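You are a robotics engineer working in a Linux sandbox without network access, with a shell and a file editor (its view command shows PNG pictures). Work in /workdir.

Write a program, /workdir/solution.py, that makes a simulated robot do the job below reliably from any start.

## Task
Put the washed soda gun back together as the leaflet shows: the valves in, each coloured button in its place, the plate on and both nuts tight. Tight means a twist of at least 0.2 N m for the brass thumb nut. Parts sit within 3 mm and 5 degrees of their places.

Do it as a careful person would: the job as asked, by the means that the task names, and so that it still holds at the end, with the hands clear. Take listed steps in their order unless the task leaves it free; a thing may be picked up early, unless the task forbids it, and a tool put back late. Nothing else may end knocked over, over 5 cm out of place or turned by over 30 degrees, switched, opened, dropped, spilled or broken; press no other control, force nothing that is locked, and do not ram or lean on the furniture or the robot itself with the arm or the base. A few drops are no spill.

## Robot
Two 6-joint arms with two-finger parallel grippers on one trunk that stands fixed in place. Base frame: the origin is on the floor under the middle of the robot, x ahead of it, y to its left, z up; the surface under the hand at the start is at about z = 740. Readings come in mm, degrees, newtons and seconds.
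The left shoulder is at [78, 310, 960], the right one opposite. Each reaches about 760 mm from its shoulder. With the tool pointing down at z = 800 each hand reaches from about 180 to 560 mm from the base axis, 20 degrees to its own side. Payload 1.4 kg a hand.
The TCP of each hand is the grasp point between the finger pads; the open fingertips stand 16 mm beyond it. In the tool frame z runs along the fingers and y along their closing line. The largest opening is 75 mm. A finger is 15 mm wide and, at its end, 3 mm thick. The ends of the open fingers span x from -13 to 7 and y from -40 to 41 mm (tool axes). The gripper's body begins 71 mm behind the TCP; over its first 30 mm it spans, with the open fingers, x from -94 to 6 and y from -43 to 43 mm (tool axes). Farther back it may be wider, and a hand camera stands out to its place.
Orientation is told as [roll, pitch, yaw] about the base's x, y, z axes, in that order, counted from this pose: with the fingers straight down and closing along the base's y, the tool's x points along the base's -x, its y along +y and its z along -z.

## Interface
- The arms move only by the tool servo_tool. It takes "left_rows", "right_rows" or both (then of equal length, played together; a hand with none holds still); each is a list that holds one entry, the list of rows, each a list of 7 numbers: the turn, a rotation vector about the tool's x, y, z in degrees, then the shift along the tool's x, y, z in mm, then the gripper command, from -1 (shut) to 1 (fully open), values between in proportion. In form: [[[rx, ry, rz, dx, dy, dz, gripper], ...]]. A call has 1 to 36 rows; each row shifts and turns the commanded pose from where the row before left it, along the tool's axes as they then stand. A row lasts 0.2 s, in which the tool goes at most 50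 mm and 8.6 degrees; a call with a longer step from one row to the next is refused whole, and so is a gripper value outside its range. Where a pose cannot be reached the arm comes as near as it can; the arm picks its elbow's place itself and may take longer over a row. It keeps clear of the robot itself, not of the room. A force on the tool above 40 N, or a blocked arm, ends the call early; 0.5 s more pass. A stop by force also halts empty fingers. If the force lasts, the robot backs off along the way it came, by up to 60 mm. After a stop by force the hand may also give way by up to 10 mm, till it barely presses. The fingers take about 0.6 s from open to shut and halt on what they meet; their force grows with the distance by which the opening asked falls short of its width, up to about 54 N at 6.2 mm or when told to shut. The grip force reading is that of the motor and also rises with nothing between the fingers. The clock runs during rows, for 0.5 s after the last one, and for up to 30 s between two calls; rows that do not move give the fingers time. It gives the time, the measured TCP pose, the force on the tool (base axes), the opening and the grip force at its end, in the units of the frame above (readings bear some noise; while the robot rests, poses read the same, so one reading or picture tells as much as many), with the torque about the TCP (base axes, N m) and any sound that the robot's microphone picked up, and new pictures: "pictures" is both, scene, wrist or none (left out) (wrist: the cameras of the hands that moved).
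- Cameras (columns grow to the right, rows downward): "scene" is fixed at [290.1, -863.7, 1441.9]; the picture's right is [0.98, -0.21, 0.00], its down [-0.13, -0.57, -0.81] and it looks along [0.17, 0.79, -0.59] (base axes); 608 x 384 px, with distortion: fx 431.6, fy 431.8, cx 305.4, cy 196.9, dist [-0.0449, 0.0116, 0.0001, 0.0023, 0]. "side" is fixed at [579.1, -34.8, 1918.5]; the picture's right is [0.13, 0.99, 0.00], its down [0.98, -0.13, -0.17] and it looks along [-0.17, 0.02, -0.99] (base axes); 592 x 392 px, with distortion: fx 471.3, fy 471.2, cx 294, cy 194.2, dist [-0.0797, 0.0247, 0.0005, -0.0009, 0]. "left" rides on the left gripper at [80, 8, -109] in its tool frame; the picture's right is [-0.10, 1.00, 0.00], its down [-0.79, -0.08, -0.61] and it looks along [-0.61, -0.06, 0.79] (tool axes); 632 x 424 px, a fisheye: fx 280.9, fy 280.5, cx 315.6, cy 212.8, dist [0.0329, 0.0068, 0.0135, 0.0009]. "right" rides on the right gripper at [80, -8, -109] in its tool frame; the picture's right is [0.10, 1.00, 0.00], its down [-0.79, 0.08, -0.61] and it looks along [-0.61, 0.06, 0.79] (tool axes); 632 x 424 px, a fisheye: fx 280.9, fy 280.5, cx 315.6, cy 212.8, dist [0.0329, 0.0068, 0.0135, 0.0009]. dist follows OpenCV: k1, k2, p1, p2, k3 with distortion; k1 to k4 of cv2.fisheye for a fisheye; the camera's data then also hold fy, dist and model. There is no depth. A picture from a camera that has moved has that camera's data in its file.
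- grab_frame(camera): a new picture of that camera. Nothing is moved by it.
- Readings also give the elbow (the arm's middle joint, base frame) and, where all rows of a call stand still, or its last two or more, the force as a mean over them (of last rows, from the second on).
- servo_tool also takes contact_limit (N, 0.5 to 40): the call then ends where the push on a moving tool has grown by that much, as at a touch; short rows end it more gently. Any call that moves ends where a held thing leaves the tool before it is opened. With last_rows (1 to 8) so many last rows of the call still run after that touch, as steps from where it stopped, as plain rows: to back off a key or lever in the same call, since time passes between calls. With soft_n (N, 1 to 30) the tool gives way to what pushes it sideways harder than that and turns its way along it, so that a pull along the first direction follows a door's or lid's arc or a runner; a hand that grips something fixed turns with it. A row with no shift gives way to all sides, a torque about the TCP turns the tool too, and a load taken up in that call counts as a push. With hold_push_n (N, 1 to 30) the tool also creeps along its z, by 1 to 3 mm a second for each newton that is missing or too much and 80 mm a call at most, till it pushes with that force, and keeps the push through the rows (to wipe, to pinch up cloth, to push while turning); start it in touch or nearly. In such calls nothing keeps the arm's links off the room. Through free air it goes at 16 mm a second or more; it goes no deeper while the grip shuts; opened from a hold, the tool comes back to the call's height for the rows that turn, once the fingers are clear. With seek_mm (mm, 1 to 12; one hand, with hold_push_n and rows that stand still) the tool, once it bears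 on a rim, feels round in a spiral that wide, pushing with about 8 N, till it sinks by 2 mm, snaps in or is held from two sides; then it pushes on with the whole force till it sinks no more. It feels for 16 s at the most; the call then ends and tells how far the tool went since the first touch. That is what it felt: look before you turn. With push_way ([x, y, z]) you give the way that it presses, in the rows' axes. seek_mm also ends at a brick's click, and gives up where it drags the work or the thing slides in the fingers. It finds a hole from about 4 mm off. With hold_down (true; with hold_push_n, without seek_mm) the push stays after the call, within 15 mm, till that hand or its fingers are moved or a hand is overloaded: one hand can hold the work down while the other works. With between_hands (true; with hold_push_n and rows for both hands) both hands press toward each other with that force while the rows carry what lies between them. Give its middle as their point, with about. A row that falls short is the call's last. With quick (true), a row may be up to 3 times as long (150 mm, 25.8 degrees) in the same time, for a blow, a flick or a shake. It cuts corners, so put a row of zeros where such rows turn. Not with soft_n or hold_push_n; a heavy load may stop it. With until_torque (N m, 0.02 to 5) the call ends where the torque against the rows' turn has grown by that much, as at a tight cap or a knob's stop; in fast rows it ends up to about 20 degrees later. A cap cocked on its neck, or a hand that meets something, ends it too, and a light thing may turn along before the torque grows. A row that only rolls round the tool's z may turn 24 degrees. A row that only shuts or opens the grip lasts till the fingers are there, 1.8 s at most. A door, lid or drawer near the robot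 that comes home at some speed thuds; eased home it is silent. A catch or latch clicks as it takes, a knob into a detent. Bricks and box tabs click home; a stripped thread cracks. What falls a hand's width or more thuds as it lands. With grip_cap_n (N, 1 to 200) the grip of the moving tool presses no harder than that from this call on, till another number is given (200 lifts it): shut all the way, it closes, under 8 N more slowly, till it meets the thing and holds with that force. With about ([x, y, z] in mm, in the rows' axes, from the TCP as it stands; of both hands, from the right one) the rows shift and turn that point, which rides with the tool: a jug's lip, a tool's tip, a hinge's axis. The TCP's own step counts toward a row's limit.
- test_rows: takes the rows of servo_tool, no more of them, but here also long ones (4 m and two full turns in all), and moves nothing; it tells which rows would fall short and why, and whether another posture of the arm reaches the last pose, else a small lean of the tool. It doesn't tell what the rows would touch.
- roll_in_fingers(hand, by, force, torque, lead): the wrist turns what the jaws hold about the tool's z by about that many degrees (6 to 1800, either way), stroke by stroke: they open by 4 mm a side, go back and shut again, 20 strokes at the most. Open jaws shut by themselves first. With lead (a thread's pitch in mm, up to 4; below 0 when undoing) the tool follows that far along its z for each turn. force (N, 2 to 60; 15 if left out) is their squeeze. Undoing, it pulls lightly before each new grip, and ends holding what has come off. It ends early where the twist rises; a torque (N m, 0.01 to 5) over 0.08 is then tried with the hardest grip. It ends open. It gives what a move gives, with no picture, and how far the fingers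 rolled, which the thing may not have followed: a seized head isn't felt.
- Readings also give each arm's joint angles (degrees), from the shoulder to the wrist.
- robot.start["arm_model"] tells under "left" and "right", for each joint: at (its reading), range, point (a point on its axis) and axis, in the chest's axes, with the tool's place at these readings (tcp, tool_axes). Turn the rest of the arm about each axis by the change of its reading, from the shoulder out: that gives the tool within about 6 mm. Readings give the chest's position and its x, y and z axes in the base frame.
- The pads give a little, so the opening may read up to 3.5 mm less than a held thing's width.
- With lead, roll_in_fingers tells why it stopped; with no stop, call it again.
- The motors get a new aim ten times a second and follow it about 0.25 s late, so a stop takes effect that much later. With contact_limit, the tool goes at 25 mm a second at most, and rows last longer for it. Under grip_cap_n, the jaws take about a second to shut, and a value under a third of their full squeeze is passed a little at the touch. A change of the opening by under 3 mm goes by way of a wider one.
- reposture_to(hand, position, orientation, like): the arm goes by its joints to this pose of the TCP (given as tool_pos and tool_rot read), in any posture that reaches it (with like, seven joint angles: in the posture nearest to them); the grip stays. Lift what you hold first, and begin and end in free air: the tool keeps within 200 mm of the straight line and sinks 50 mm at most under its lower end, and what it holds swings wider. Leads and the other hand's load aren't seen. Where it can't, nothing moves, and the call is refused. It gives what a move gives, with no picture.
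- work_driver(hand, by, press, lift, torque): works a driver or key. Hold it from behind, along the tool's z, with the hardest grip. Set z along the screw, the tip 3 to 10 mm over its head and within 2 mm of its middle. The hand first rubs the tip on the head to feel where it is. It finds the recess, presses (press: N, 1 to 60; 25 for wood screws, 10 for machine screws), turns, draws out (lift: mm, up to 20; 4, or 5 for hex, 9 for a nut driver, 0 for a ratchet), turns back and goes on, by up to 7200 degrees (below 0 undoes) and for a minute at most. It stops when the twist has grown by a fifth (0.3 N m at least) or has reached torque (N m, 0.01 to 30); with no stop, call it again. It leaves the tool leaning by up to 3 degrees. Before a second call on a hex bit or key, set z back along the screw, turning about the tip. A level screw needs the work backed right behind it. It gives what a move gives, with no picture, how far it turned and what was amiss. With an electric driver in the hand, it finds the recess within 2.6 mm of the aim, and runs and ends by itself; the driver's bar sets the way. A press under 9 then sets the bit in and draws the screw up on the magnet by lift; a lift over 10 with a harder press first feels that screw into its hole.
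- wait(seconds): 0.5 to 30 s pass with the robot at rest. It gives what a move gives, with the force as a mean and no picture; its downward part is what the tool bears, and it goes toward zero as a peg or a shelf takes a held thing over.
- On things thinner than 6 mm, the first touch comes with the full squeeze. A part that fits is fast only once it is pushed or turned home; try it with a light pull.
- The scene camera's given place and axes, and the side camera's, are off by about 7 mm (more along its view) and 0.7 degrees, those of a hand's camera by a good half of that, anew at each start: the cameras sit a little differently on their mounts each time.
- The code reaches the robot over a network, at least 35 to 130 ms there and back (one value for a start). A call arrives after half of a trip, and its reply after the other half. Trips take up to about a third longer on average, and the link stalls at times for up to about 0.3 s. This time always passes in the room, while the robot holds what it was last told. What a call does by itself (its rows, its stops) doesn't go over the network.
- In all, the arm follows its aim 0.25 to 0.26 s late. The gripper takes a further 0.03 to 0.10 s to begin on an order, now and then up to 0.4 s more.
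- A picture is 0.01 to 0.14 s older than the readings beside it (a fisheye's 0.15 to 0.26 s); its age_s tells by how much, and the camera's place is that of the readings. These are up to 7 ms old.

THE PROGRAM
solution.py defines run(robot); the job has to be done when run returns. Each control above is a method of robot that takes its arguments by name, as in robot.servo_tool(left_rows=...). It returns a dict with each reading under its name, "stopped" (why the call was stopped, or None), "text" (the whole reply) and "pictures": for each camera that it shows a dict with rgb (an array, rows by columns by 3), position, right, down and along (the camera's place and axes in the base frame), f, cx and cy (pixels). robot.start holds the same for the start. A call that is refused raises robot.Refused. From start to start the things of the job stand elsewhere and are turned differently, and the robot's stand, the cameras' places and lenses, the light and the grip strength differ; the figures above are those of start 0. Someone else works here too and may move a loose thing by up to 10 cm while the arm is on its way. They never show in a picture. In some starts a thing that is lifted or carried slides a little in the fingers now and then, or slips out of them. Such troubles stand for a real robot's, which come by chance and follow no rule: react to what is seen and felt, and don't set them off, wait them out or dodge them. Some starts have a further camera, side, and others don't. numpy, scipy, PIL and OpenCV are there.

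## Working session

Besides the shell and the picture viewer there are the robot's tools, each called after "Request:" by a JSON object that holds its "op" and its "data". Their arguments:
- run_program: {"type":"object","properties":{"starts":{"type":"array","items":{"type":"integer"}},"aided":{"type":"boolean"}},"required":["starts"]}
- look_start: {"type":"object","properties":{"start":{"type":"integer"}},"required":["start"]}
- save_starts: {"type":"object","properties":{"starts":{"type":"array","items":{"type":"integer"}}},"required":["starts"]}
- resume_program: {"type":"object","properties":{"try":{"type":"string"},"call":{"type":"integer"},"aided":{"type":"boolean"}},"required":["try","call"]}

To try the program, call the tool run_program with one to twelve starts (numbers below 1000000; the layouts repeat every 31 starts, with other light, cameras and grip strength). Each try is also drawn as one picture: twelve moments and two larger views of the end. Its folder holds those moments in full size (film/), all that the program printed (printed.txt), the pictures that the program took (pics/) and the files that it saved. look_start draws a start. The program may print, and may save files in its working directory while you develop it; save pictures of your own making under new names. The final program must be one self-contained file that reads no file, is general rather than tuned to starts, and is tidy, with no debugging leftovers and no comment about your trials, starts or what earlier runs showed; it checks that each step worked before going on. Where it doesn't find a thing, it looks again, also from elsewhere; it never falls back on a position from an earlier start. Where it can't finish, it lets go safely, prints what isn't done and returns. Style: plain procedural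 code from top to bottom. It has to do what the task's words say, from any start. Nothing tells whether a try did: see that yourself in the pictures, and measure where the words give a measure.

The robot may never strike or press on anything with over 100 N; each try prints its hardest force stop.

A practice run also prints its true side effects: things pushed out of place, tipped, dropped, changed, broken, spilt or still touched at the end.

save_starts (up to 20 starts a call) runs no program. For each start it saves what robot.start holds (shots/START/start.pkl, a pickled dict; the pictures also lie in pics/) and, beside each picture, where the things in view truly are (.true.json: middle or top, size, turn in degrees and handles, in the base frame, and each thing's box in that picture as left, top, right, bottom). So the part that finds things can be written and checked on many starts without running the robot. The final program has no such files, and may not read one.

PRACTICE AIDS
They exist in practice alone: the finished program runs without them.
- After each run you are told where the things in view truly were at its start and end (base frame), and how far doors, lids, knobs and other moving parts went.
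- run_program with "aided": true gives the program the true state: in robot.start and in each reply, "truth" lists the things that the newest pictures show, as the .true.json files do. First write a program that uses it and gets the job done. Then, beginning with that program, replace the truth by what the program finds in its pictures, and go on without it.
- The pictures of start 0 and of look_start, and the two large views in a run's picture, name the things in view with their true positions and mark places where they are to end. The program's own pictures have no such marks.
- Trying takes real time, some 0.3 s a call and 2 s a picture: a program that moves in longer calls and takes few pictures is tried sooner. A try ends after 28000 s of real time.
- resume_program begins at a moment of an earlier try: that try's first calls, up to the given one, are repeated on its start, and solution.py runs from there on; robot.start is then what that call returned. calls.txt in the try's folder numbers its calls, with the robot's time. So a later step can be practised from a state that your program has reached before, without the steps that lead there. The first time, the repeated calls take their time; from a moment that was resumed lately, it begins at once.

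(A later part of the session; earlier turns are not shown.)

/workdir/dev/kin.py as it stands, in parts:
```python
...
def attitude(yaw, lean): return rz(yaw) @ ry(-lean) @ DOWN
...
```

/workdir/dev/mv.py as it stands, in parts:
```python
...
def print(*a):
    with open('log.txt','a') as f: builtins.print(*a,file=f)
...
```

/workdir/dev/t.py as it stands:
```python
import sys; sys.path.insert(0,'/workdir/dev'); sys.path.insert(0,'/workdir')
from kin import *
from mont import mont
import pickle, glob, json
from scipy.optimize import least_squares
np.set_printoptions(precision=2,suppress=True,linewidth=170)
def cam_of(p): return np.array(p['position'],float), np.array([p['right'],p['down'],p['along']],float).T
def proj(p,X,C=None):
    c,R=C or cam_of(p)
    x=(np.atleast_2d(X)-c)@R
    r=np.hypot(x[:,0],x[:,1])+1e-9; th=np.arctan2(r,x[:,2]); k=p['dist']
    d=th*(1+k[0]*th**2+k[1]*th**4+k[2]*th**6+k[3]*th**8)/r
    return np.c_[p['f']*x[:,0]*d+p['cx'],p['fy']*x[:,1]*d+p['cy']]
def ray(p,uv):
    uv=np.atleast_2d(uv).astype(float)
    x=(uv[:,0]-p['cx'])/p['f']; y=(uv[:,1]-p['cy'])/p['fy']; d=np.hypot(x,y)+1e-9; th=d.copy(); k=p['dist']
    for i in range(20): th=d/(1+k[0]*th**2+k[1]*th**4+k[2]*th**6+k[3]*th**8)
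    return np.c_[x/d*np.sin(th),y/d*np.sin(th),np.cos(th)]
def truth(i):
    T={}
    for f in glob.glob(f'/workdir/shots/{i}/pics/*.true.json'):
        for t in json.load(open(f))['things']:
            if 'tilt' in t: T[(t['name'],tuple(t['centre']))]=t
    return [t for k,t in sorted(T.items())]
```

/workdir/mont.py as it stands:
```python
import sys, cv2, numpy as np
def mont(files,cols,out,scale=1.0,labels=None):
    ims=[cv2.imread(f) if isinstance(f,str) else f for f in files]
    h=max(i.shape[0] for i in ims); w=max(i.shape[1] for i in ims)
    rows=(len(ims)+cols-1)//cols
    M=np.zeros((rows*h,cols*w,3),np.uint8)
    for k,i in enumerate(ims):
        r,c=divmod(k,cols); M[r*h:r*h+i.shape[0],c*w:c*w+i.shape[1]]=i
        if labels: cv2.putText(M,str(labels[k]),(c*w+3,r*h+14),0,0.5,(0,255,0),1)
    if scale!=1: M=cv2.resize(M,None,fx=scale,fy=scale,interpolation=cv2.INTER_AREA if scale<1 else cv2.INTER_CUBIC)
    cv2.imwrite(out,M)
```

Request:
{"op": "run_program", "data": {"starts": [0,3,4,5,8,10,13,18,24,25,26,29], "aided": true}}

```text
start 0: the program ran to its end; ended at 81 s after 63 calls; force stops 0; side effects: none; picture: runs/007_start0/film.png
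truly, at the start (base frame, mm): soda gun body middle [488.0, 63.0, 805.0], turned -90.0 degrees; gun valve middle [257.0, 177.0, 753.0], turned 56.0 degrees; blue gun button middle [401.0, 66.0, 758.0], turned 94.0 degrees; gun valve middle [578.0, 234.0, 753.0], turned -150.0 degrees; brown gun button middle [314.0, -205.0, 758.0], turned 45.0 degrees; gun valve middle [555.0, 91.0, 763.0], turned -11.0 degrees; yellow gun button middle [557.0, -229.0, 758.0], turned 128.0 degrees; gun valve middle [573.0, 410.0, 745.0], turned -5.0 degrees; green gun button middle [300.0, -24.0, 758.0], turned 55.0 degrees; gun valve middle [363.0, 10.0, 763.0], turned 171.0 degrees; red gun button middle [284.0, -67.0, 758.0], turned 156.0 degrees; gun valve middle [559.0, 185.0, 763.0], turned 4.0 degrees; orange gun button middle [492.0, -308.0, 748.0], turned 2.0 degrees; button plate middle [353.0, 216.0, 761.0], turned -90.0 degrees; brass thumb nut middle [444.0, 219.0, 761.0], turned -23.0 degrees; brass thumb nut middle [373.0, -156.0, 761.0], turned -133.0 degrees
truly, at the end (base frame, mm): soda gun body middle [488.0, 63.0, 805.0], turned -90.0 degrees; gun valve middle [257.0, 177.0, 753.0], turned 56.0 degrees; blue gun button middle [401.0, 66.0, 758.0], turned 94.0 degrees; gun valve middle [578.0, 234.0, 753.0], turned -150.0 degrees; brown gun button middle [314.0, -205.0, 758.0], turned 45.0 degrees; gun valve middle [555.0, 91.0, 763.0], turned -11.0 degrees; yellow gun button middle [557.0, -229.0, 758.0], turned 128.0 degrees; gun valve middle [573.0, 410.0, 745.0], turned -5.0 degrees; green gun button middle [300.0, -24.0, 758.0], turned 55.0 degrees; gun valve middle [363.0, 10.0, 763.0], turned 171.0 degrees; red gun button middle [284.0, -67.0,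 758.0], turned 156.0 degrees; gun valve middle [559.0, 185.0, 763.0], turned 4.0 degrees; orange gun button middle [492.0, -308.0, 748.0], turned 2.0 degrees; button plate middle [353.0, 216.0, 761.0], turned -90.0 degrees; brass thumb nut middle [444.0, 219.0, 761.0], turned -23.0 degrees; brass thumb nut middle [373.0, -156.0, 761.0], turned -133.0 degrees

start 3: the program ran to its end; ended at 90 s after 71 calls; force stops 0; side effects: none; picture: runs/007_start3/film.png
truly, at the start (base frame, mm): soda gun body middle [585.0, 53.0, 805.0], turned -90.0 degrees; gun valve middle [658.0, 397.0, 753.0], turned 82.0 degrees; blue gun button middle [596.0, -327.0, 748.0], turned 78.0 degrees; gun valve middle [405.0, 112.0, 763.0], turned 16.0 degrees; brown gun button middle [411.0, -54.0, 758.0], turned 137.0 degrees; gun valve middle [694.0, 98.0, 753.0], turned -158.0 degrees; yellow gun button middle [371.0, 37.0, 758.0], turned -174.0 degrees; gun valve middle [481.0, 47.0, 763.0], turned 97.0 degrees; green gun button middle [434.0, -165.0, 758.0], turned -39.0 degrees; gun valve middle [515.0, 138.0, 763.0], turned -122.0 degrees; red gun button middle [335.0, -162.0, 748.0], turned -75.0 degrees; gun valve middle [534.0, 212.0, 763.0], turned 91.0 degrees; orange gun button middle [619.0, -302.0, 749.0], turned -4.0 degrees; button plate middle [450.0, 205.0, 761.0], turned -90.0 degrees; brass thumb nut middle [542.0, -335.0, 751.0], turned -83.0 degrees; brass thumb nut middle [481.0, -161.0, 761.0], turned -69.0 degrees
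truly, at the end (base frame, mm): soda gun body middle [585.0, 53.0, 805.0], turned -90.0 degrees; gun valve middle [658.0, 397.0, 753.0], turned 82.0 degrees; blue gun button middle [596.0, -327.0, 748.0], turned 78.0 degrees; gun valve middle [405.0, 112.0, 763.0], turned 16.0 degrees; brown gun button middle [411.0, -54.0, 758.0], turned 137.0 degrees; gun valve middle [694.0, 98.0, 753.0], turned -158.0 degrees; yellow gun button middle [371.0, 37.0, 758.0], turned -174.0 degrees; gun valve middle [481.0, 47.0, 763.0], turned 97.0 degrees; green gun button middle [434.0, -165.0, 758.0], turned -39.0 degrees; gun valve middle [515.0, 138.0, 763.0], turned -122.0 degrees; red gun button middle [335.0, -162.0, 748.0], turned -75.0 degrees; gun valve middle [534.0, 212.0, 763.0], turned 91.0 degrees; orange gun button middle [619.0, -302.0, 749.0], turned -4.0 degrees; button plate middle [450.0, 205.0, 761.0], turned -90.0 degrees; brass thumb nut middle [542.0, -335.0, 751.0], turned -83.0 degrees; brass thumb nut middle [481.0, -161.0, 761.0], turned -69.0 degrees

start 4: the program ran to its end; ended at 84 s after 63 calls; force stops 0; side effects: none; picture: runs/007_start4/film.png
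truly, at the start (base frame, mm): soda gun body middle [585.0, 3.0, 805.0], turned -90.0 degrees; gun valve middle [531.0, 313.0, 763.0], turned -58.0 degrees; blue gun button middle [430.0, -154.0, 758.0], turned 66.0 degrees; gun valve middle [515.0, -15.0, 763.0], turned 41.0 degrees; brown gun button middle [371.0, -108.0, 758.0], turned -62.0 degrees; gun valve middle [517.0, 232.0, 763.0], turned 155.0 degrees; yellow gun button middle [531.0, -345.0, 748.0], turned 148.0 degrees; green gun button middle [580.0, -346.0, 748.0], turned 13.0 degrees; gun valve middle [529.0, 362.0, 753.0], turned -175.0 degrees; red gun button middle [707.0, -93.0, 748.0], turned -157.0 degrees; gun valve middle [505.0, 140.0, 763.0], turned -114.0 degrees; orange gun button middle [455.0, -212.0, 758.0], turned -107.0 degrees; button plate middle [450.0, 155.0, 761.0], turned -90.0 degrees; brass thumb nut middle [384.0, -21.0, 761.0], turned -18.0 degrees; brass thumb nut middle [353.0, -169.0, 751.0], turned 121.0 degrees; door lever middle [139.0, 672.0, 1021.0], turned to -0.0 degrees (shut 0.0, open 40.0)
truly, at the end (base frame, mm): soda gun body middle [585.0, 3.0, 805.0], turned -90.0 degrees; gun valve middle [531.0, 313.0, 763.0], turned -58.0 degrees; blue gun button middle [430.0, -154.0, 758.0], turned 66.0 degrees; gun valve middle [515.0, -15.0, 763.0], turned 41.0 degrees; brown gun button middle [371.0, -108.0, 758.0], turned -62.0 degrees; gun valve middle [517.0, 232.0, 763.0], turned 155.0 degrees; yellow gun button middle [531.0, -345.0, 748.0], turned 148.0 degrees; gun valve middle [630.0, 173.0, 763.0], turned -80.0 degrees; green gun button middle [580.0, -346.0, 748.0], turned 13.0 degrees; gun valve middle [529.0, 362.0, 753.0], turned -175.0 degrees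; red gun button middle [707.0, -93.0, 748.0], turned -157.0 degrees; gun valve middle [505.0, 140.0, 763.0], turned -114.0 degrees; orange gun button middle [455.0, -212.0, 758.0], turned -107.0 degrees; button plate middle [450.0, 155.0, 761.0], turned -90.0 degrees; brass thumb nut middle [384.0, -21.0, 761.0], turned -18.0 degrees; brass thumb nut middle [353.0, -169.0, 751.0], turned 121.0 degrees
truly, parts that move: door lever turns from 0 (shut) to 40 (open) degrees: -0 at the start, -0 to -0 on the way, -0 at the end

start 5: the program ran to its end; ended at 82 s after 63 calls; force stops 0; side effects: none; picture: runs/007_start5/film.png
truly, at the start (base frame, mm): soda gun body middle [525.0, -32.0, 805.0], turned -89.0 degrees; gun valve middle [600.0, 131.0, 763.0], turned 44.0 degrees; blue gun button middle [402.0, -319.0, 758.0], turned 154.0 degrees; gun valve middle [543.0, 128.0, 763.0], turned -151.0 degrees; brown gun button middle [626.0, 41.0, 749.0], turned -102.0 degrees; gun valve middle [326.0, 31.0, 763.0], turned -126.0 degrees; yellow gun button middle [545.0, -353.0, 758.0], turned -71.0 degrees; gun valve middle [405.0, -4.0, 763.0], turned -51.0 degrees; green gun button middle [341.0, -257.0, 758.0], turned 120.0 degrees; gun valve middle [530.0, 280.0, 763.0], turned -69.0 degrees; red gun button middle [345.0, -312.0, 758.0], turned 50.0 degrees; gun valve middle [595.0, 160.0, 763.0], turned -97.0 degrees; orange gun button middle [366.0, -15.0, 758.0], turned 4.0 degrees; button plate middle [389.0, 119.0, 761.0], turned -89.0 degrees; brass thumb nut middle [418.0, -389.0, 751.0], turned 76.0 degrees; brass thumb nut middle [330.0, -128.0, 761.0], turned 104.0 degrees
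truly, at the end (base frame, mm): soda gun body middle [525.0, -32.0, 805.0], turned -89.0 degrees; gun valve middle [600.0, 131.0, 763.0], turned 44.0 degrees; blue gun button middle [402.0, -319.0, 758.0], turned 154.0 degrees; gun valve middle [543.0, 128.0, 763.0], turned -151.0 degrees; brown gun button middle [626.0, 41.0, 749.0], turned -102.0 degrees; gun valve middle [326.0, 31.0, 763.0], turned -126.0 degrees; yellow gun button middle [545.0, -353.0, 758.0], turned -71.0 degrees; gun valve middle [405.0, -4.0, 763.0], turned -51.0 degrees; green gun button middle [341.0, -257.0, 758.0], turned 120.0 degrees; gun valve middle [530.0, 280.0, 763.0], turned -69.0 degrees; red gun button middle [345.0, -312.0, 758.0], turned 50.0 degrees; gun valve middle [595.0, 160.0, 763.0], turned -97.0 degrees; orange gun button middle [366.0, -15.0, 758.0], turned 4.0 degrees; button plate middle [389.0, 119.0, 761.0], turned -89.0 degrees; brass thumb nut middle [418.0, -389.0, 751.0], turned 76.0 degrees; brass thumb nut middle [330.0, -128.0, 761.0], turned 104.0 degrees

start 8: the program ran to its end; ended at 93 s after 71 calls; force stops 0; side effects: none; picture: runs/007_start8/film.png
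truly, at the start (base frame, mm): soda gun body middle [535.0, 3.0, 805.0], turned -90.0 degrees; gun valve middle [479.0, 253.0, 763.0], turned -121.0 degrees; blue gun button middle [425.0, 53.0, 758.0], turned 90.0 degrees; gun valve middle [493.0, 343.0, 753.0], turned -168.0 degrees; brown gun button middle [282.0, 36.0, 748.0], turned -71.0 degrees; gun valve middle [450.0, 294.0, 763.0], turned -170.0 degrees; yellow gun button middle [443.0, -269.0, 758.0], turned -21.0 degrees; gun valve middle [629.0, 239.0, 753.0], turned 104.0 degrees; green gun button middle [600.0, -211.0, 758.0], turned -168.0 degrees; gun valve middle [454.0, -60.0, 763.0], turned -40.0 degrees; red gun button middle [460.0, -137.0, 758.0], turned 7.0 degrees; gun valve middle [365.0, 277.0, 763.0], turned -16.0 degrees; orange gun button middle [359.0, -28.0, 758.0], turned 156.0 degrees; button plate middle [400.0, 155.0, 761.0], turned -90.0 degrees; brass thumb nut middle [548.0, -311.0, 761.0], turned 18.0 degrees; brass thumb nut middle [310.0, -44.0, 751.0], turned -118.0 degrees
truly, at the end (base frame, mm): soda gun body middle [535.0, 3.0, 805.0], turned -90.0 degrees; gun valve middle [479.0, 253.0, 763.0], turned -121.0 degrees; blue gun button middle [425.0, 53.0, 758.0], turned 90.0 degrees; gun valve middle [493.0, 343.0, 753.0], turned -168.0 degrees; brown gun button middle [282.0, 36.0, 748.0], turned -71.0 degrees; gun valve middle [450.0, 294.0, 763.0], turned -170.0 degrees; yellow gun button middle [443.0, -269.0, 758.0], turned -21.0 degrees; gun valve middle [629.0, 239.0, 753.0], turned 104.0 degrees; green gun button middle [600.0, -211.0, 758.0], turned -168.0 degrees; gun valve middle [454.0, -60.0, 763.0], turned -40.0 degrees; red gun button middle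 [460.0, -137.0, 758.0], turned 7.0 degrees; gun valve middle [365.0, 277.0, 763.0], turned -16.0 degrees; orange gun button middle [359.0, -28.0, 758.0], turned 156.0 degrees; button plate middle [400.0, 155.0, 761.0], turned -90.0 degrees; brass thumb nut middle [548.0, -311.0, 761.0], turned 18.0 degrees; brass thumb nut middle [310.0, -44.0, 751.0], turned -118.0 degrees

start 10: the program ran to its end; ended at 97 s after 71 calls; force stops 0; side effects: none; picture: runs/007_start10/film.png
truly, at the start (base frame, mm): soda gun body middle [576.0, 64.0, 804.0], turned -12.0 degrees; gun valve middle [607.0, 247.0, 763.0], turned -172.0 degrees; blue gun button middle [403.0, 76.0, 758.0], turned 57.0 degrees; gun valve middle [335.0, 91.0, 763.0], turned 13.0 degrees; brown gun button middle [610.0, -65.0, 758.0], turned 31.0 degrees; gun valve middle [363.0, 9.0, 763.0], turned -43.0 degrees; yellow gun button middle [384.0, -243.0, 758.0], turned 72.0 degrees; gun valve middle [416.0, 22.0, 763.0], turned 100.0 degrees; green gun button middle [488.0, -336.0, 748.0], turned 25.0 degrees; gun valve middle [644.0, 323.0, 753.0], turned -35.0 degrees; red gun button middle [504.0, -80.0, 758.0], turned -114.0 degrees; gun valve middle [313.0, 160.0, 753.0], turned 44.0 degrees; orange gun button middle [613.0, -234.0, 758.0], turned 76.0 degrees; button plate middle [400.0, 205.0, 761.0], turned -90.0 degrees; brass thumb nut middle [450.0, -321.0, 751.0], turned 127.0 degrees; brass thumb nut middle [507.0, -168.0, 761.0], turned 17.0 degrees
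truly, at the end (base frame, mm): soda gun body middle [576.0, 64.0, 804.0], turned -12.0 degrees; gun valve middle [607.0, 247.0, 763.0], turned -172.0 degrees; blue gun button middle [403.0, 76.0, 758.0], turned 57.0 degrees; gun valve middle [335.0, 91.0, 763.0], turned 13.0 degrees; brown gun button middle [610.0, -65.0, 758.0], turned 31.0 degrees; gun valve middle [363.0, 9.0, 763.0], turned -43.0 degrees; yellow gun button middle [384.0, -243.0, 758.0], turned 72.0 degrees; gun valve middle [416.0, 22.0, 763.0], turned 100.0 degrees; green gun button middle [488.0, -336.0, 748.0], turned 25.0 degrees; gun valve middle [644.0, 323.0, 753.0], turned -35.0 degrees; red gun button middle [504.0, -80.0, 758.0], turned -114.0 degrees; gun valve middle [313.0, 160.0, 753.0], turned 44.0 degrees; orange gun button middle [613.0, -234.0, 758.0], turned 76.0 degrees; button plate middle [400.0, 205.0, 761.0], turned -90.0 degrees; brass thumb nut middle [450.0, -321.0, 751.0], turned 127.0 degrees; brass thumb nut middle [507.0, -168.0, 761.0], turned 17.0 degrees

start 13: the program ran to its end; ended at 96 s after 71 calls; force stops 0; side effects: none; picture: runs/007_start13/film.png
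truly, at the start (base frame, mm): soda gun body middle [535.0, -47.0, 805.0], turned -90.0 degrees; gun valve middle [304.0, 52.0, 753.0], turned 77.0 degrees; blue gun button middle [386.0, -281.0, 758.0], turned 161.0 degrees; gun valve middle [412.0, -21.0, 763.0], turned 168.0 degrees; brown gun button middle [601.0, -424.0, 748.0], turned -33.0 degrees; gun valve middle [625.0, 183.0, 753.0], turned 123.0 degrees; yellow gun button middle [634.0, -89.0, 749.0], turned 81.0 degrees; gun valve middle [343.0, 153.0, 763.0], turned -125.0 degrees; green gun button middle [389.0, -140.0, 758.0], turned 108.0 degrees; gun valve middle [408.0, 224.0, 763.0], turned 155.0 degrees; red gun button middle [405.0, -409.0, 748.0], turned 169.0 degrees; gun valve middle [530.0, 272.0, 763.0], turned -36.0 degrees; orange gun button middle [460.0, -55.0, 758.0], turned -18.0 degrees; button plate middle [400.0, 105.0, 761.0], turned -90.0 degrees; brass thumb nut middle [301.0, -164.0, 752.0], turned -96.0 degrees; brass thumb nut middle [535.0, -223.0, 761.0], turned 32.0 degrees
truly, at the end (base frame, mm): soda gun body middle [535.0, -47.0, 805.0], turned -90.0 degrees; gun valve middle [304.0, 52.0, 753.0], turned 77.0 degrees; blue gun button middle [386.0, -281.0, 758.0], turned 161.0 degrees; gun valve middle [412.0, -21.0, 763.0], turned 168.0 degrees; brown gun button middle [601.0, -424.0, 748.0], turned -33.0 degrees; gun valve middle [625.0, 183.0, 753.0], turned 123.0 degrees; yellow gun button middle [634.0, -89.0, 749.0], turned 81.0 degrees; gun valve middle [343.0, 153.0, 763.0], turned -125.0 degrees; green gun button middle [389.0, -140.0, 758.0], turned 108.0 degrees; gun valve middle [408.0, 224.0, 763.0], turned 155.0 degrees; red gun button middle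 [405.0, -409.0, 748.0], turned 169.0 degrees; gun valve middle [530.0, 272.0, 763.0], turned -36.0 degrees; orange gun button middle [460.0, -55.0, 758.0], turned -18.0 degrees; button plate middle [400.0, 105.0, 761.0], turned -90.0 degrees; brass thumb nut middle [301.0, -164.0, 752.0], turned -96.0 degrees; brass thumb nut middle [535.0, -223.0, 761.0], turned 32.0 degrees

start 18: the program ran to its end; ended at 85 s after 67 calls; force stops 0; side effects: none; picture: runs/007_start18/film.png
truly, at the start (base frame, mm): soda gun body middle [485.0, -47.0, 805.0], turned -90.0 degrees; gun valve middle [583.0, 74.0, 753.0], turned 66.0 degrees; blue gun button middle [569.0, -66.0, 758.0], turned -113.0 degrees; gun valve middle [602.0, 186.0, 753.0], turned -103.0 degrees; brown gun button middle [395.0, -153.0, 758.0], turned 148.0 degrees; gun valve middle [486.0, 299.0, 753.0], turned -5.0 degrees; yellow gun button middle [549.0, -366.0, 758.0], turned 154.0 degrees; gun valve middle [321.0, -24.0, 763.0], turned 2.0 degrees; green gun button middle [353.0, -86.0, 758.0], turned 1.0 degrees; gun valve middle [592.0, 140.0, 753.0], turned 162.0 degrees; red gun button middle [257.0, -235.0, 753.0], turned 91.0 degrees; gun valve middle [285.0, 156.0, 763.0], turned 86.0 degrees; orange gun button middle [297.0, -209.0, 758.0], turned -90.0 degrees; button plate middle [350.0, 105.0, 761.0], turned -90.0 degrees; brass thumb nut middle [289.0, -128.0, 761.0], turned -39.0 degrees; brass thumb nut middle [511.0, -420.0, 751.0], turned -118.0 degrees
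truly, at the end (base frame, mm): soda gun body middle [485.0, -47.0, 805.0], turned -90.0 degrees; gun valve middle [583.0, 74.0, 753.0], turned 66.0 degrees; blue gun button middle [569.0, -66.0, 758.0], turned -113.0 degrees; gun valve middle [602.0, 186.0, 753.0], turned -103.0 degrees; brown gun button middle [395.0, -153.0, 758.0], turned 148.0 degrees; gun valve middle [486.0, 299.0, 753.0], turned -5.0 degrees; yellow gun button middle [549.0, -366.0, 758.0], turned 154.0 degrees; gun valve middle [321.0, -24.0, 763.0], turned 2.0 degrees; green gun button middle [353.0, -86.0, 758.0], turned 1.0 degrees; gun valve middle [592.0, 140.0, 753.0], turned 162.0 degrees; red gun button middle [257.0, -235.0, 753.0], turned 91.0 degrees; gun valve middle [285.0, 156.0, 763.0], turned 86.0 degrees; orange gun button middle [297.0, -209.0, 758.0], turned -90.0 degrees; button plate middle [350.0, 105.0, 761.0], turned -90.0 degrees; brass thumb nut middle [289.0, -128.0, 761.0], turned -39.0 degrees; brass thumb nut middle [511.0, -420.0, 751.0], turned -118.0 degrees

start 24: the program ran to its end; ended at 89 s after 71 calls; force stops 0; side effects: none; picture: runs/007_start24/film.png
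truly, at the start (base frame, mm): soda gun body middle [621.0, -6.0, 803.0], turned -4.0 degrees; gun valve middle [582.0, 295.0, 763.0], turned 147.0 degrees; blue gun button middle [370.0, -170.0, 758.0], turned 126.0 degrees; gun valve middle [442.0, 346.0, 763.0], turned 3.0 degrees; brown gun button middle [308.0, -157.0, 748.0], turned -131.0 degrees; gun valve middle [608.0, -89.0, 763.0], turned 161.0 degrees; yellow gun button middle [474.0, -293.0, 749.0], turned -3.0 degrees; gun valve middle [649.0, 350.0, 753.0], turned -24.0 degrees; green gun button middle [450.0, -125.0, 758.0], turned 93.0 degrees; gun valve middle [354.0, 50.0, 763.0], turned -110.0 degrees; red gun button middle [571.0, -113.0, 758.0], turned 63.0 degrees; gun valve middle [633.0, 88.0, 753.0], turned 13.0 degrees; orange gun button middle [325.0, -64.0, 758.0], turned 113.0 degrees; button plate middle [400.0, 205.0, 761.0], turned -90.0 degrees; brass thumb nut middle [439.0, 96.0, 761.0], turned 62.0 degrees; brass thumb nut middle [429.0, 27.0, 761.0], turned -144.0 degrees
truly, at the end (base frame, mm): soda gun body middle [621.0, -6.0, 803.0], turned -4.0 degrees; gun valve middle [582.0, 295.0, 763.0], turned 147.0 degrees; blue gun button middle [370.0, -170.0, 758.0], turned 126.0 degrees; gun valve middle [442.0, 346.0, 763.0], turned 3.0 degrees; brown gun button middle [308.0, -157.0, 748.0], turned -131.0 degrees; gun valve middle [608.0, -89.0, 763.0], turned 161.0 degrees; yellow gun button middle [474.0, -293.0, 749.0], turned -3.0 degrees; gun valve middle [649.0, 350.0, 753.0], turned -24.0 degrees; green gun button middle [425.0, -200.0, 758.0], turned 85.0 degrees; gun valve middle [354.0, 50.0, 763.0], turned -110.0 degrees; red gun button middle [571.0,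 -113.0, 758.0], turned 63.0 degrees; gun valve middle [633.0, 88.0, 753.0], turned 13.0 degrees; orange gun button middle [325.0, -64.0, 758.0], turned 113.0 degrees; button plate middle [400.0, 205.0, 761.0], turned -90.0 degrees; brass thumb nut middle [439.0, 96.0, 761.0], turned 62.0 degrees; brass thumb nut middle [429.0, 27.0, 761.0], turned -144.0 degrees

start 25: the program ran to its end; ended at 90 s after 71 calls; force stops 0; side effects: none; picture: runs/007_start25/film.png
truly, at the start (base frame, mm): soda gun body middle [645.0, 13.0, 804.0], turned -27.0 degrees; gun valve middle [406.0, 256.0, 763.0], turned 122.0 degrees; blue gun button middle [585.0, -338.0, 748.0], turned 20.0 degrees; gun valve middle [372.0, 174.0, 763.0], turned 112.0 degrees; brown gun button middle [509.0, -136.0, 758.0], turned -82.0 degrees; gun valve middle [660.0, 154.0, 763.0], turned 128.0 degrees; yellow gun button middle [520.0, -380.0, 748.0], turned 20.0 degrees; gun valve middle [521.0, 223.0, 763.0], turned 36.0 degrees; green gun button middle [643.0, -369.0, 748.0], turned -130.0 degrees; gun valve middle [609.0, 339.0, 752.0], turned 28.0 degrees; red gun button middle [471.0, -16.0, 758.0], turned 0.0 degrees; gun valve middle [685.0, 206.0, 753.0], turned 39.0 degrees; orange gun button middle [392.0, 28.0, 758.0], turned 58.0 degrees; button plate middle [450.0, 155.0, 761.0], turned -90.0 degrees; brass thumb nut middle [361.0, -152.0, 751.0], turned 143.0 degrees; brass thumb nut middle [439.0, -273.0, 761.0], turned 170.0 degrees
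truly, at the end (base frame, mm): soda gun body middle [645.0, 13.0, 804.0], turned -27.0 degrees; gun valve middle [406.0, 256.0, 763.0], turned 122.0 degrees; blue gun button middle [585.0, -338.0, 748.0], turned 20.0 degrees; gun valve middle [372.0, 174.0, 763.0], turned 112.0 degrees; brown gun button middle [509.0, -136.0, 758.0], turned -82.0 degrees; gun valve middle [660.0, 154.0, 763.0], turned 128.0 degrees; yellow gun button middle [520.0, -380.0, 748.0], turned 20.0 degrees; gun valve middle [521.0, 223.0, 763.0], turned 36.0 degrees; green gun button middle [643.0, -369.0, 748.0], turned -130.0 degrees; gun valve middle [609.0, 339.0, 752.0], turned 28.0 degrees; red gun button middle [471.0, -16.0, 758.0], turned 0.0 degrees; gun valve middle [685.0, 206.0, 753.0], turned 39.0 degrees; orange gun button middle [392.0, 28.0, 758.0], turned 58.0 degrees; button plate middle [450.0, 155.0, 761.0], turned -90.0 degrees; brass thumb nut middle [361.0, -152.0, 751.0], turned 143.0 degrees; brass thumb nut middle [439.0, -273.0, 761.0], turned 170.0 degrees

start 26: the program ran to its end; ended at 92 s after 71 calls; force stops 0; side effects: none; picture: runs/007_start26/film.png
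truly, at the start (base frame, mm): soda gun body middle [500.0, 64.0, 805.0], turned -92.0 degrees; gun valve middle [568.0, 420.0, 753.0], turned 16.0 degrees; blue gun button middle [603.0, -151.0, 758.0], turned -15.0 degrees; gun valve middle [602.0, 304.0, 763.0], turned -169.0 degrees; brown gun button middle [653.0, 39.0, 748.0], turned -97.0 degrees; gun valve middle [459.0, 293.0, 763.0], turned 103.0 degrees; yellow gun button middle [354.0, -85.0, 758.0], turned -17.0 degrees; gun valve middle [633.0, 220.0, 745.0], turned 80.0 degrees; green gun button middle [507.0, -255.0, 758.0], turned -7.0 degrees; gun valve middle [474.0, 253.0, 763.0], turned 98.0 degrees; red gun button middle [596.0, -325.0, 748.0], turned -154.0 degrees; gun valve middle [641.0, 89.0, 753.0], turned -122.0 degrees; orange gun button middle [398.0, -204.0, 758.0], turned 177.0 degrees; button plate middle [399.0, 205.0, 761.0], turned -90.0 degrees; brass thumb nut middle [631.0, -38.0, 751.0], turned 94.0 degrees; brass thumb nut middle [462.0, -272.0, 761.0], turned 154.0 degrees
truly, at the end (base frame, mm): soda gun body middle [500.0, 64.0, 805.0], turned -92.0 degrees; gun valve middle [568.0, 420.0, 753.0], turned 16.0 degrees; blue gun button middle [603.0, -151.0, 758.0], turned -15.0 degrees; gun valve middle [602.0, 304.0, 763.0], turned -169.0 degrees; brown gun button middle [653.0, 39.0, 748.0], turned -97.0 degrees; gun valve middle [459.0, 293.0, 763.0], turned 103.0 degrees; yellow gun button middle [354.0, -85.0, 758.0], turned -17.0 degrees; gun valve middle [633.0, 220.0, 745.0], turned 80.0 degrees; green gun button middle [507.0, -255.0, 758.0], turned -7.0 degrees; gun valve middle [474.0, 253.0, 763.0], turned 98.0 degrees; red gun button middle [596.0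, -325.0, 748.0], turned -154.0 degrees; gun valve middle [641.0, 89.0, 753.0], turned -122.0 degrees; orange gun button middle [398.0, -204.0, 758.0], turned 177.0 degrees; button plate middle [399.0, 205.0, 761.0], turned -90.0 degrees; brass thumb nut middle [631.0, -38.0, 751.0], turned 94.0 degrees; brass thumb nut middle [462.0, -272.0, 761.0], turned 154.0 degrees

start 29: the program ran to its end; ended at 91 s after 67 calls; force stops 0; side effects: none; picture: runs/007_start29/film.png
truly, at the start (base frame, mm): soda gun body middle [547.0, -172.0, 804.0], turned 122.0 degrees; gun valve middle [299.0, 397.0, 763.0], turned 44.0 degrees; blue gun button middle [357.0, 156.0, 758.0], turned 97.0 degrees; gun valve middle [393.0, 44.0, 763.0], turned -176.0 degrees; brown gun button middle [554.0, 215.0, 748.0], turned 52.0 degrees; gun valve middle [410.0, 198.0, 763.0], turned 142.0 degrees; yellow gun button middle [483.0, 93.0, 758.0], turned -97.0 degrees; gun valve middle [422.0, 154.0, 763.0], turned 118.0 degrees; green gun button middle [656.0, 61.0, 758.0], turned 4.0 degrees; gun valve middle [243.0, 98.0, 763.0], turned -78.0 degrees; red gun button middle [386.0, -7.0, 758.0], turned 0.0 degrees; gun valve middle [388.0, 129.0, 763.0], turned 40.0 degrees; orange gun button middle [433.0, 113.0, 758.0], turned -28.0 degrees; button plate middle [279.0, 145.0, 761.0], turned -45.0 degrees; brass thumb nut middle [637.0, 220.0, 751.0], turned 163.0 degrees; brass thumb nut middle [438.0, 15.0, 761.0], turned -39.0 degrees
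truly, at the end (base frame, mm): soda gun body middle [547.0, -172.0, 804.0], turned 122.0 degrees; gun valve middle [299.0, 397.0, 763.0], turned 44.0 degrees; blue gun button middle [357.0, 156.0, 758.0], turned 97.0 degrees; gun valve middle [393.0, 44.0, 763.0], turned -176.0 degrees; brown gun button middle [554.0, 215.0, 748.0], turned 52.0 degrees; gun valve middle [410.0, 198.0, 763.0], turned 142.0 degrees; yellow gun button middle [483.0, 93.0, 758.0], turned -97.0 degrees; gun valve middle [422.0, 154.0, 763.0], turned 118.0 degrees; green gun button middle [656.0, 61.0, 758.0], turned 4.0 degrees; gun valve middle [243.0, 98.0, 763.0], turned -78.0 degrees; red gun button middle [386.0, -7.0, 758.0], turned 0.0 degrees; gun valve middle [388.0, 129.0, 763.0], turned 40.0 degrees; orange gun button middle [433.0, 113.0, 758.0], turned -28.0 degrees; button plate middle [279.0, 145.0, 761.0], turned -45.0 degrees; brass thumb nut middle [637.0, 220.0, 751.0], turned 163.0 degrees; brass thumb nut middle [438.0, 15.0, 761.0], turned -39.0 degrees
```

```bash
cd /workdir; grep -c NOTE runs/007*/log.txt; du -sh runs; df -h . | tail -1
```

```text
runs/007_start0/log.txt:0
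runs/007_start10/log.txt:0
runs/007_start13/log.txt:0
runs/007_start18/log.txt:0
runs/007_start24/log.txt:0
runs/007_start25/log.txt:0
runs/007_start26/log.txt:0
runs/007_start29/log.txt:0
runs/007_start3/log.txt:0
runs/007_start4/log.txt:0
runs/007_start5/log.txt:0
runs/007_start8/log.txt:0
509M	runs
/dev/vda        252G  2.0G   80G   3% /
```

```bash
cd /workdir
python3 - <<'E'
import sys; sys.path.insert(0,'dev')
from t import *
ims=[]
for s in (4,13,25):
    for n in (2,3,4,5):
        r=pickle.load(open(f'runs/007_start{s}/r{n:03d}.pkl','rb'))
        if s==25 and n in(2,5): continue
        for h in ('right','left'):
            if s==13 and (n in (2,5)): continue
            ims.append(r['pictures'][h]['rgb'][:330,:,::-1].copy())
mont(ims[:15],3,'v/a.png')
E
```

```text
(no output)
```

View /workdir/v/a.png

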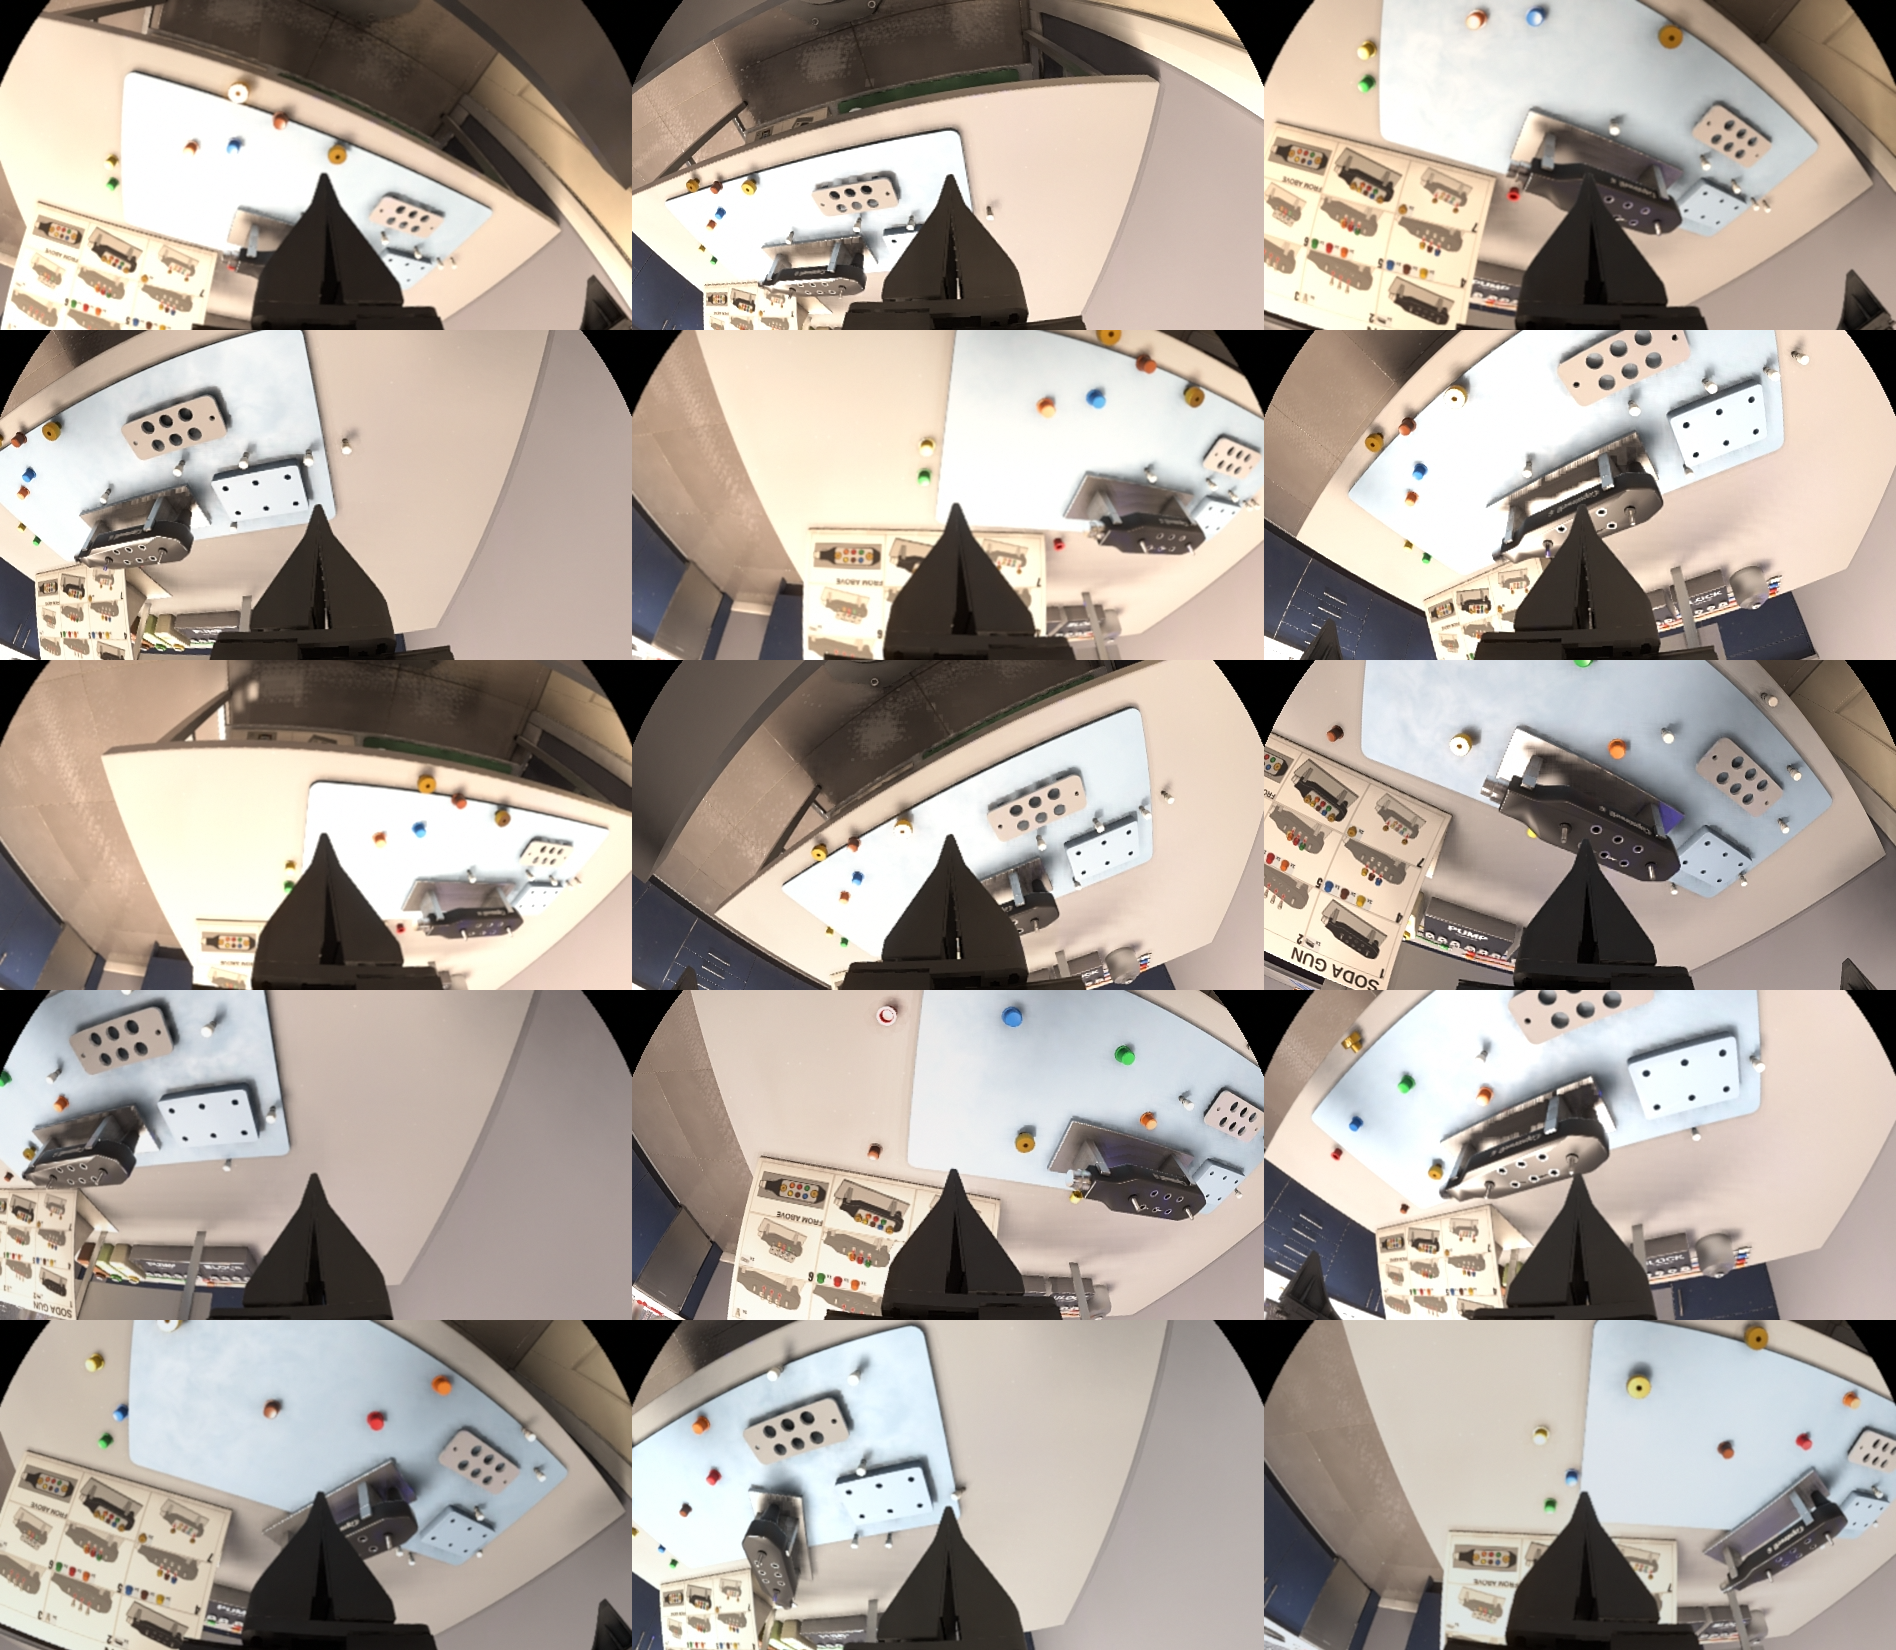

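```bash
cd /workdir; cat >> dev/t.py <<'E'
STARTS=[0,3,4,5,8,10,13,18,24,25,26,29]
def data(s,run='007'):
    out=[]
    for f in sorted(glob.glob(f'/workdir/runs/{run}_start{s}/r*.pkl')):
        r=pickle.load(open(f,'rb'))
        for h in ('left','right'):
            if h in r['pictures']: out.append((h,r,r['pictures'][h]))
    return out
def crop(im,u,n,s=3):
    x,y=int(u[0]),int(u[1]); P=cv2.copyMakeBorder(im,n,n,n,n,0); x=np.clip(x,0,im.shape[1]);y=np.clip(y,0,im.shape[0])
    return cv2.resize(P[y:y+2*n,x:x+2*n],None,fx=s,fy=s,interpolation=cv2.INTER_CUBIC)
E
python3 - <<'E'
import sys; sys.path.insert(0,'dev')
from t import *
A=[];B=[];la=[];lb=[]
for s in STARTS:
    for h,r,p in data(s):
        t=r.get('tag')
        if isinstance(t,dict) and t['size'][0]<100:
            c=crop(p['rgb'][:,:,::-1],proj(p,t['centre'])[0],38,2.5)
            if t['tilt']>10: A.append(c); la.append(f"{s} {t['name'][:9]} {t['tilt']}")
            elif 'valve' in t['name'] or s%2==0 and len(B)%2: B.append(c); lb.append(f"{s} {t['name'][:9]}")
print(len(A),len(B))
mont(A[:30]+B[:40],10,'v/a.png',1,la[:30]+lb[:40])
E
```

```text
24 48
```

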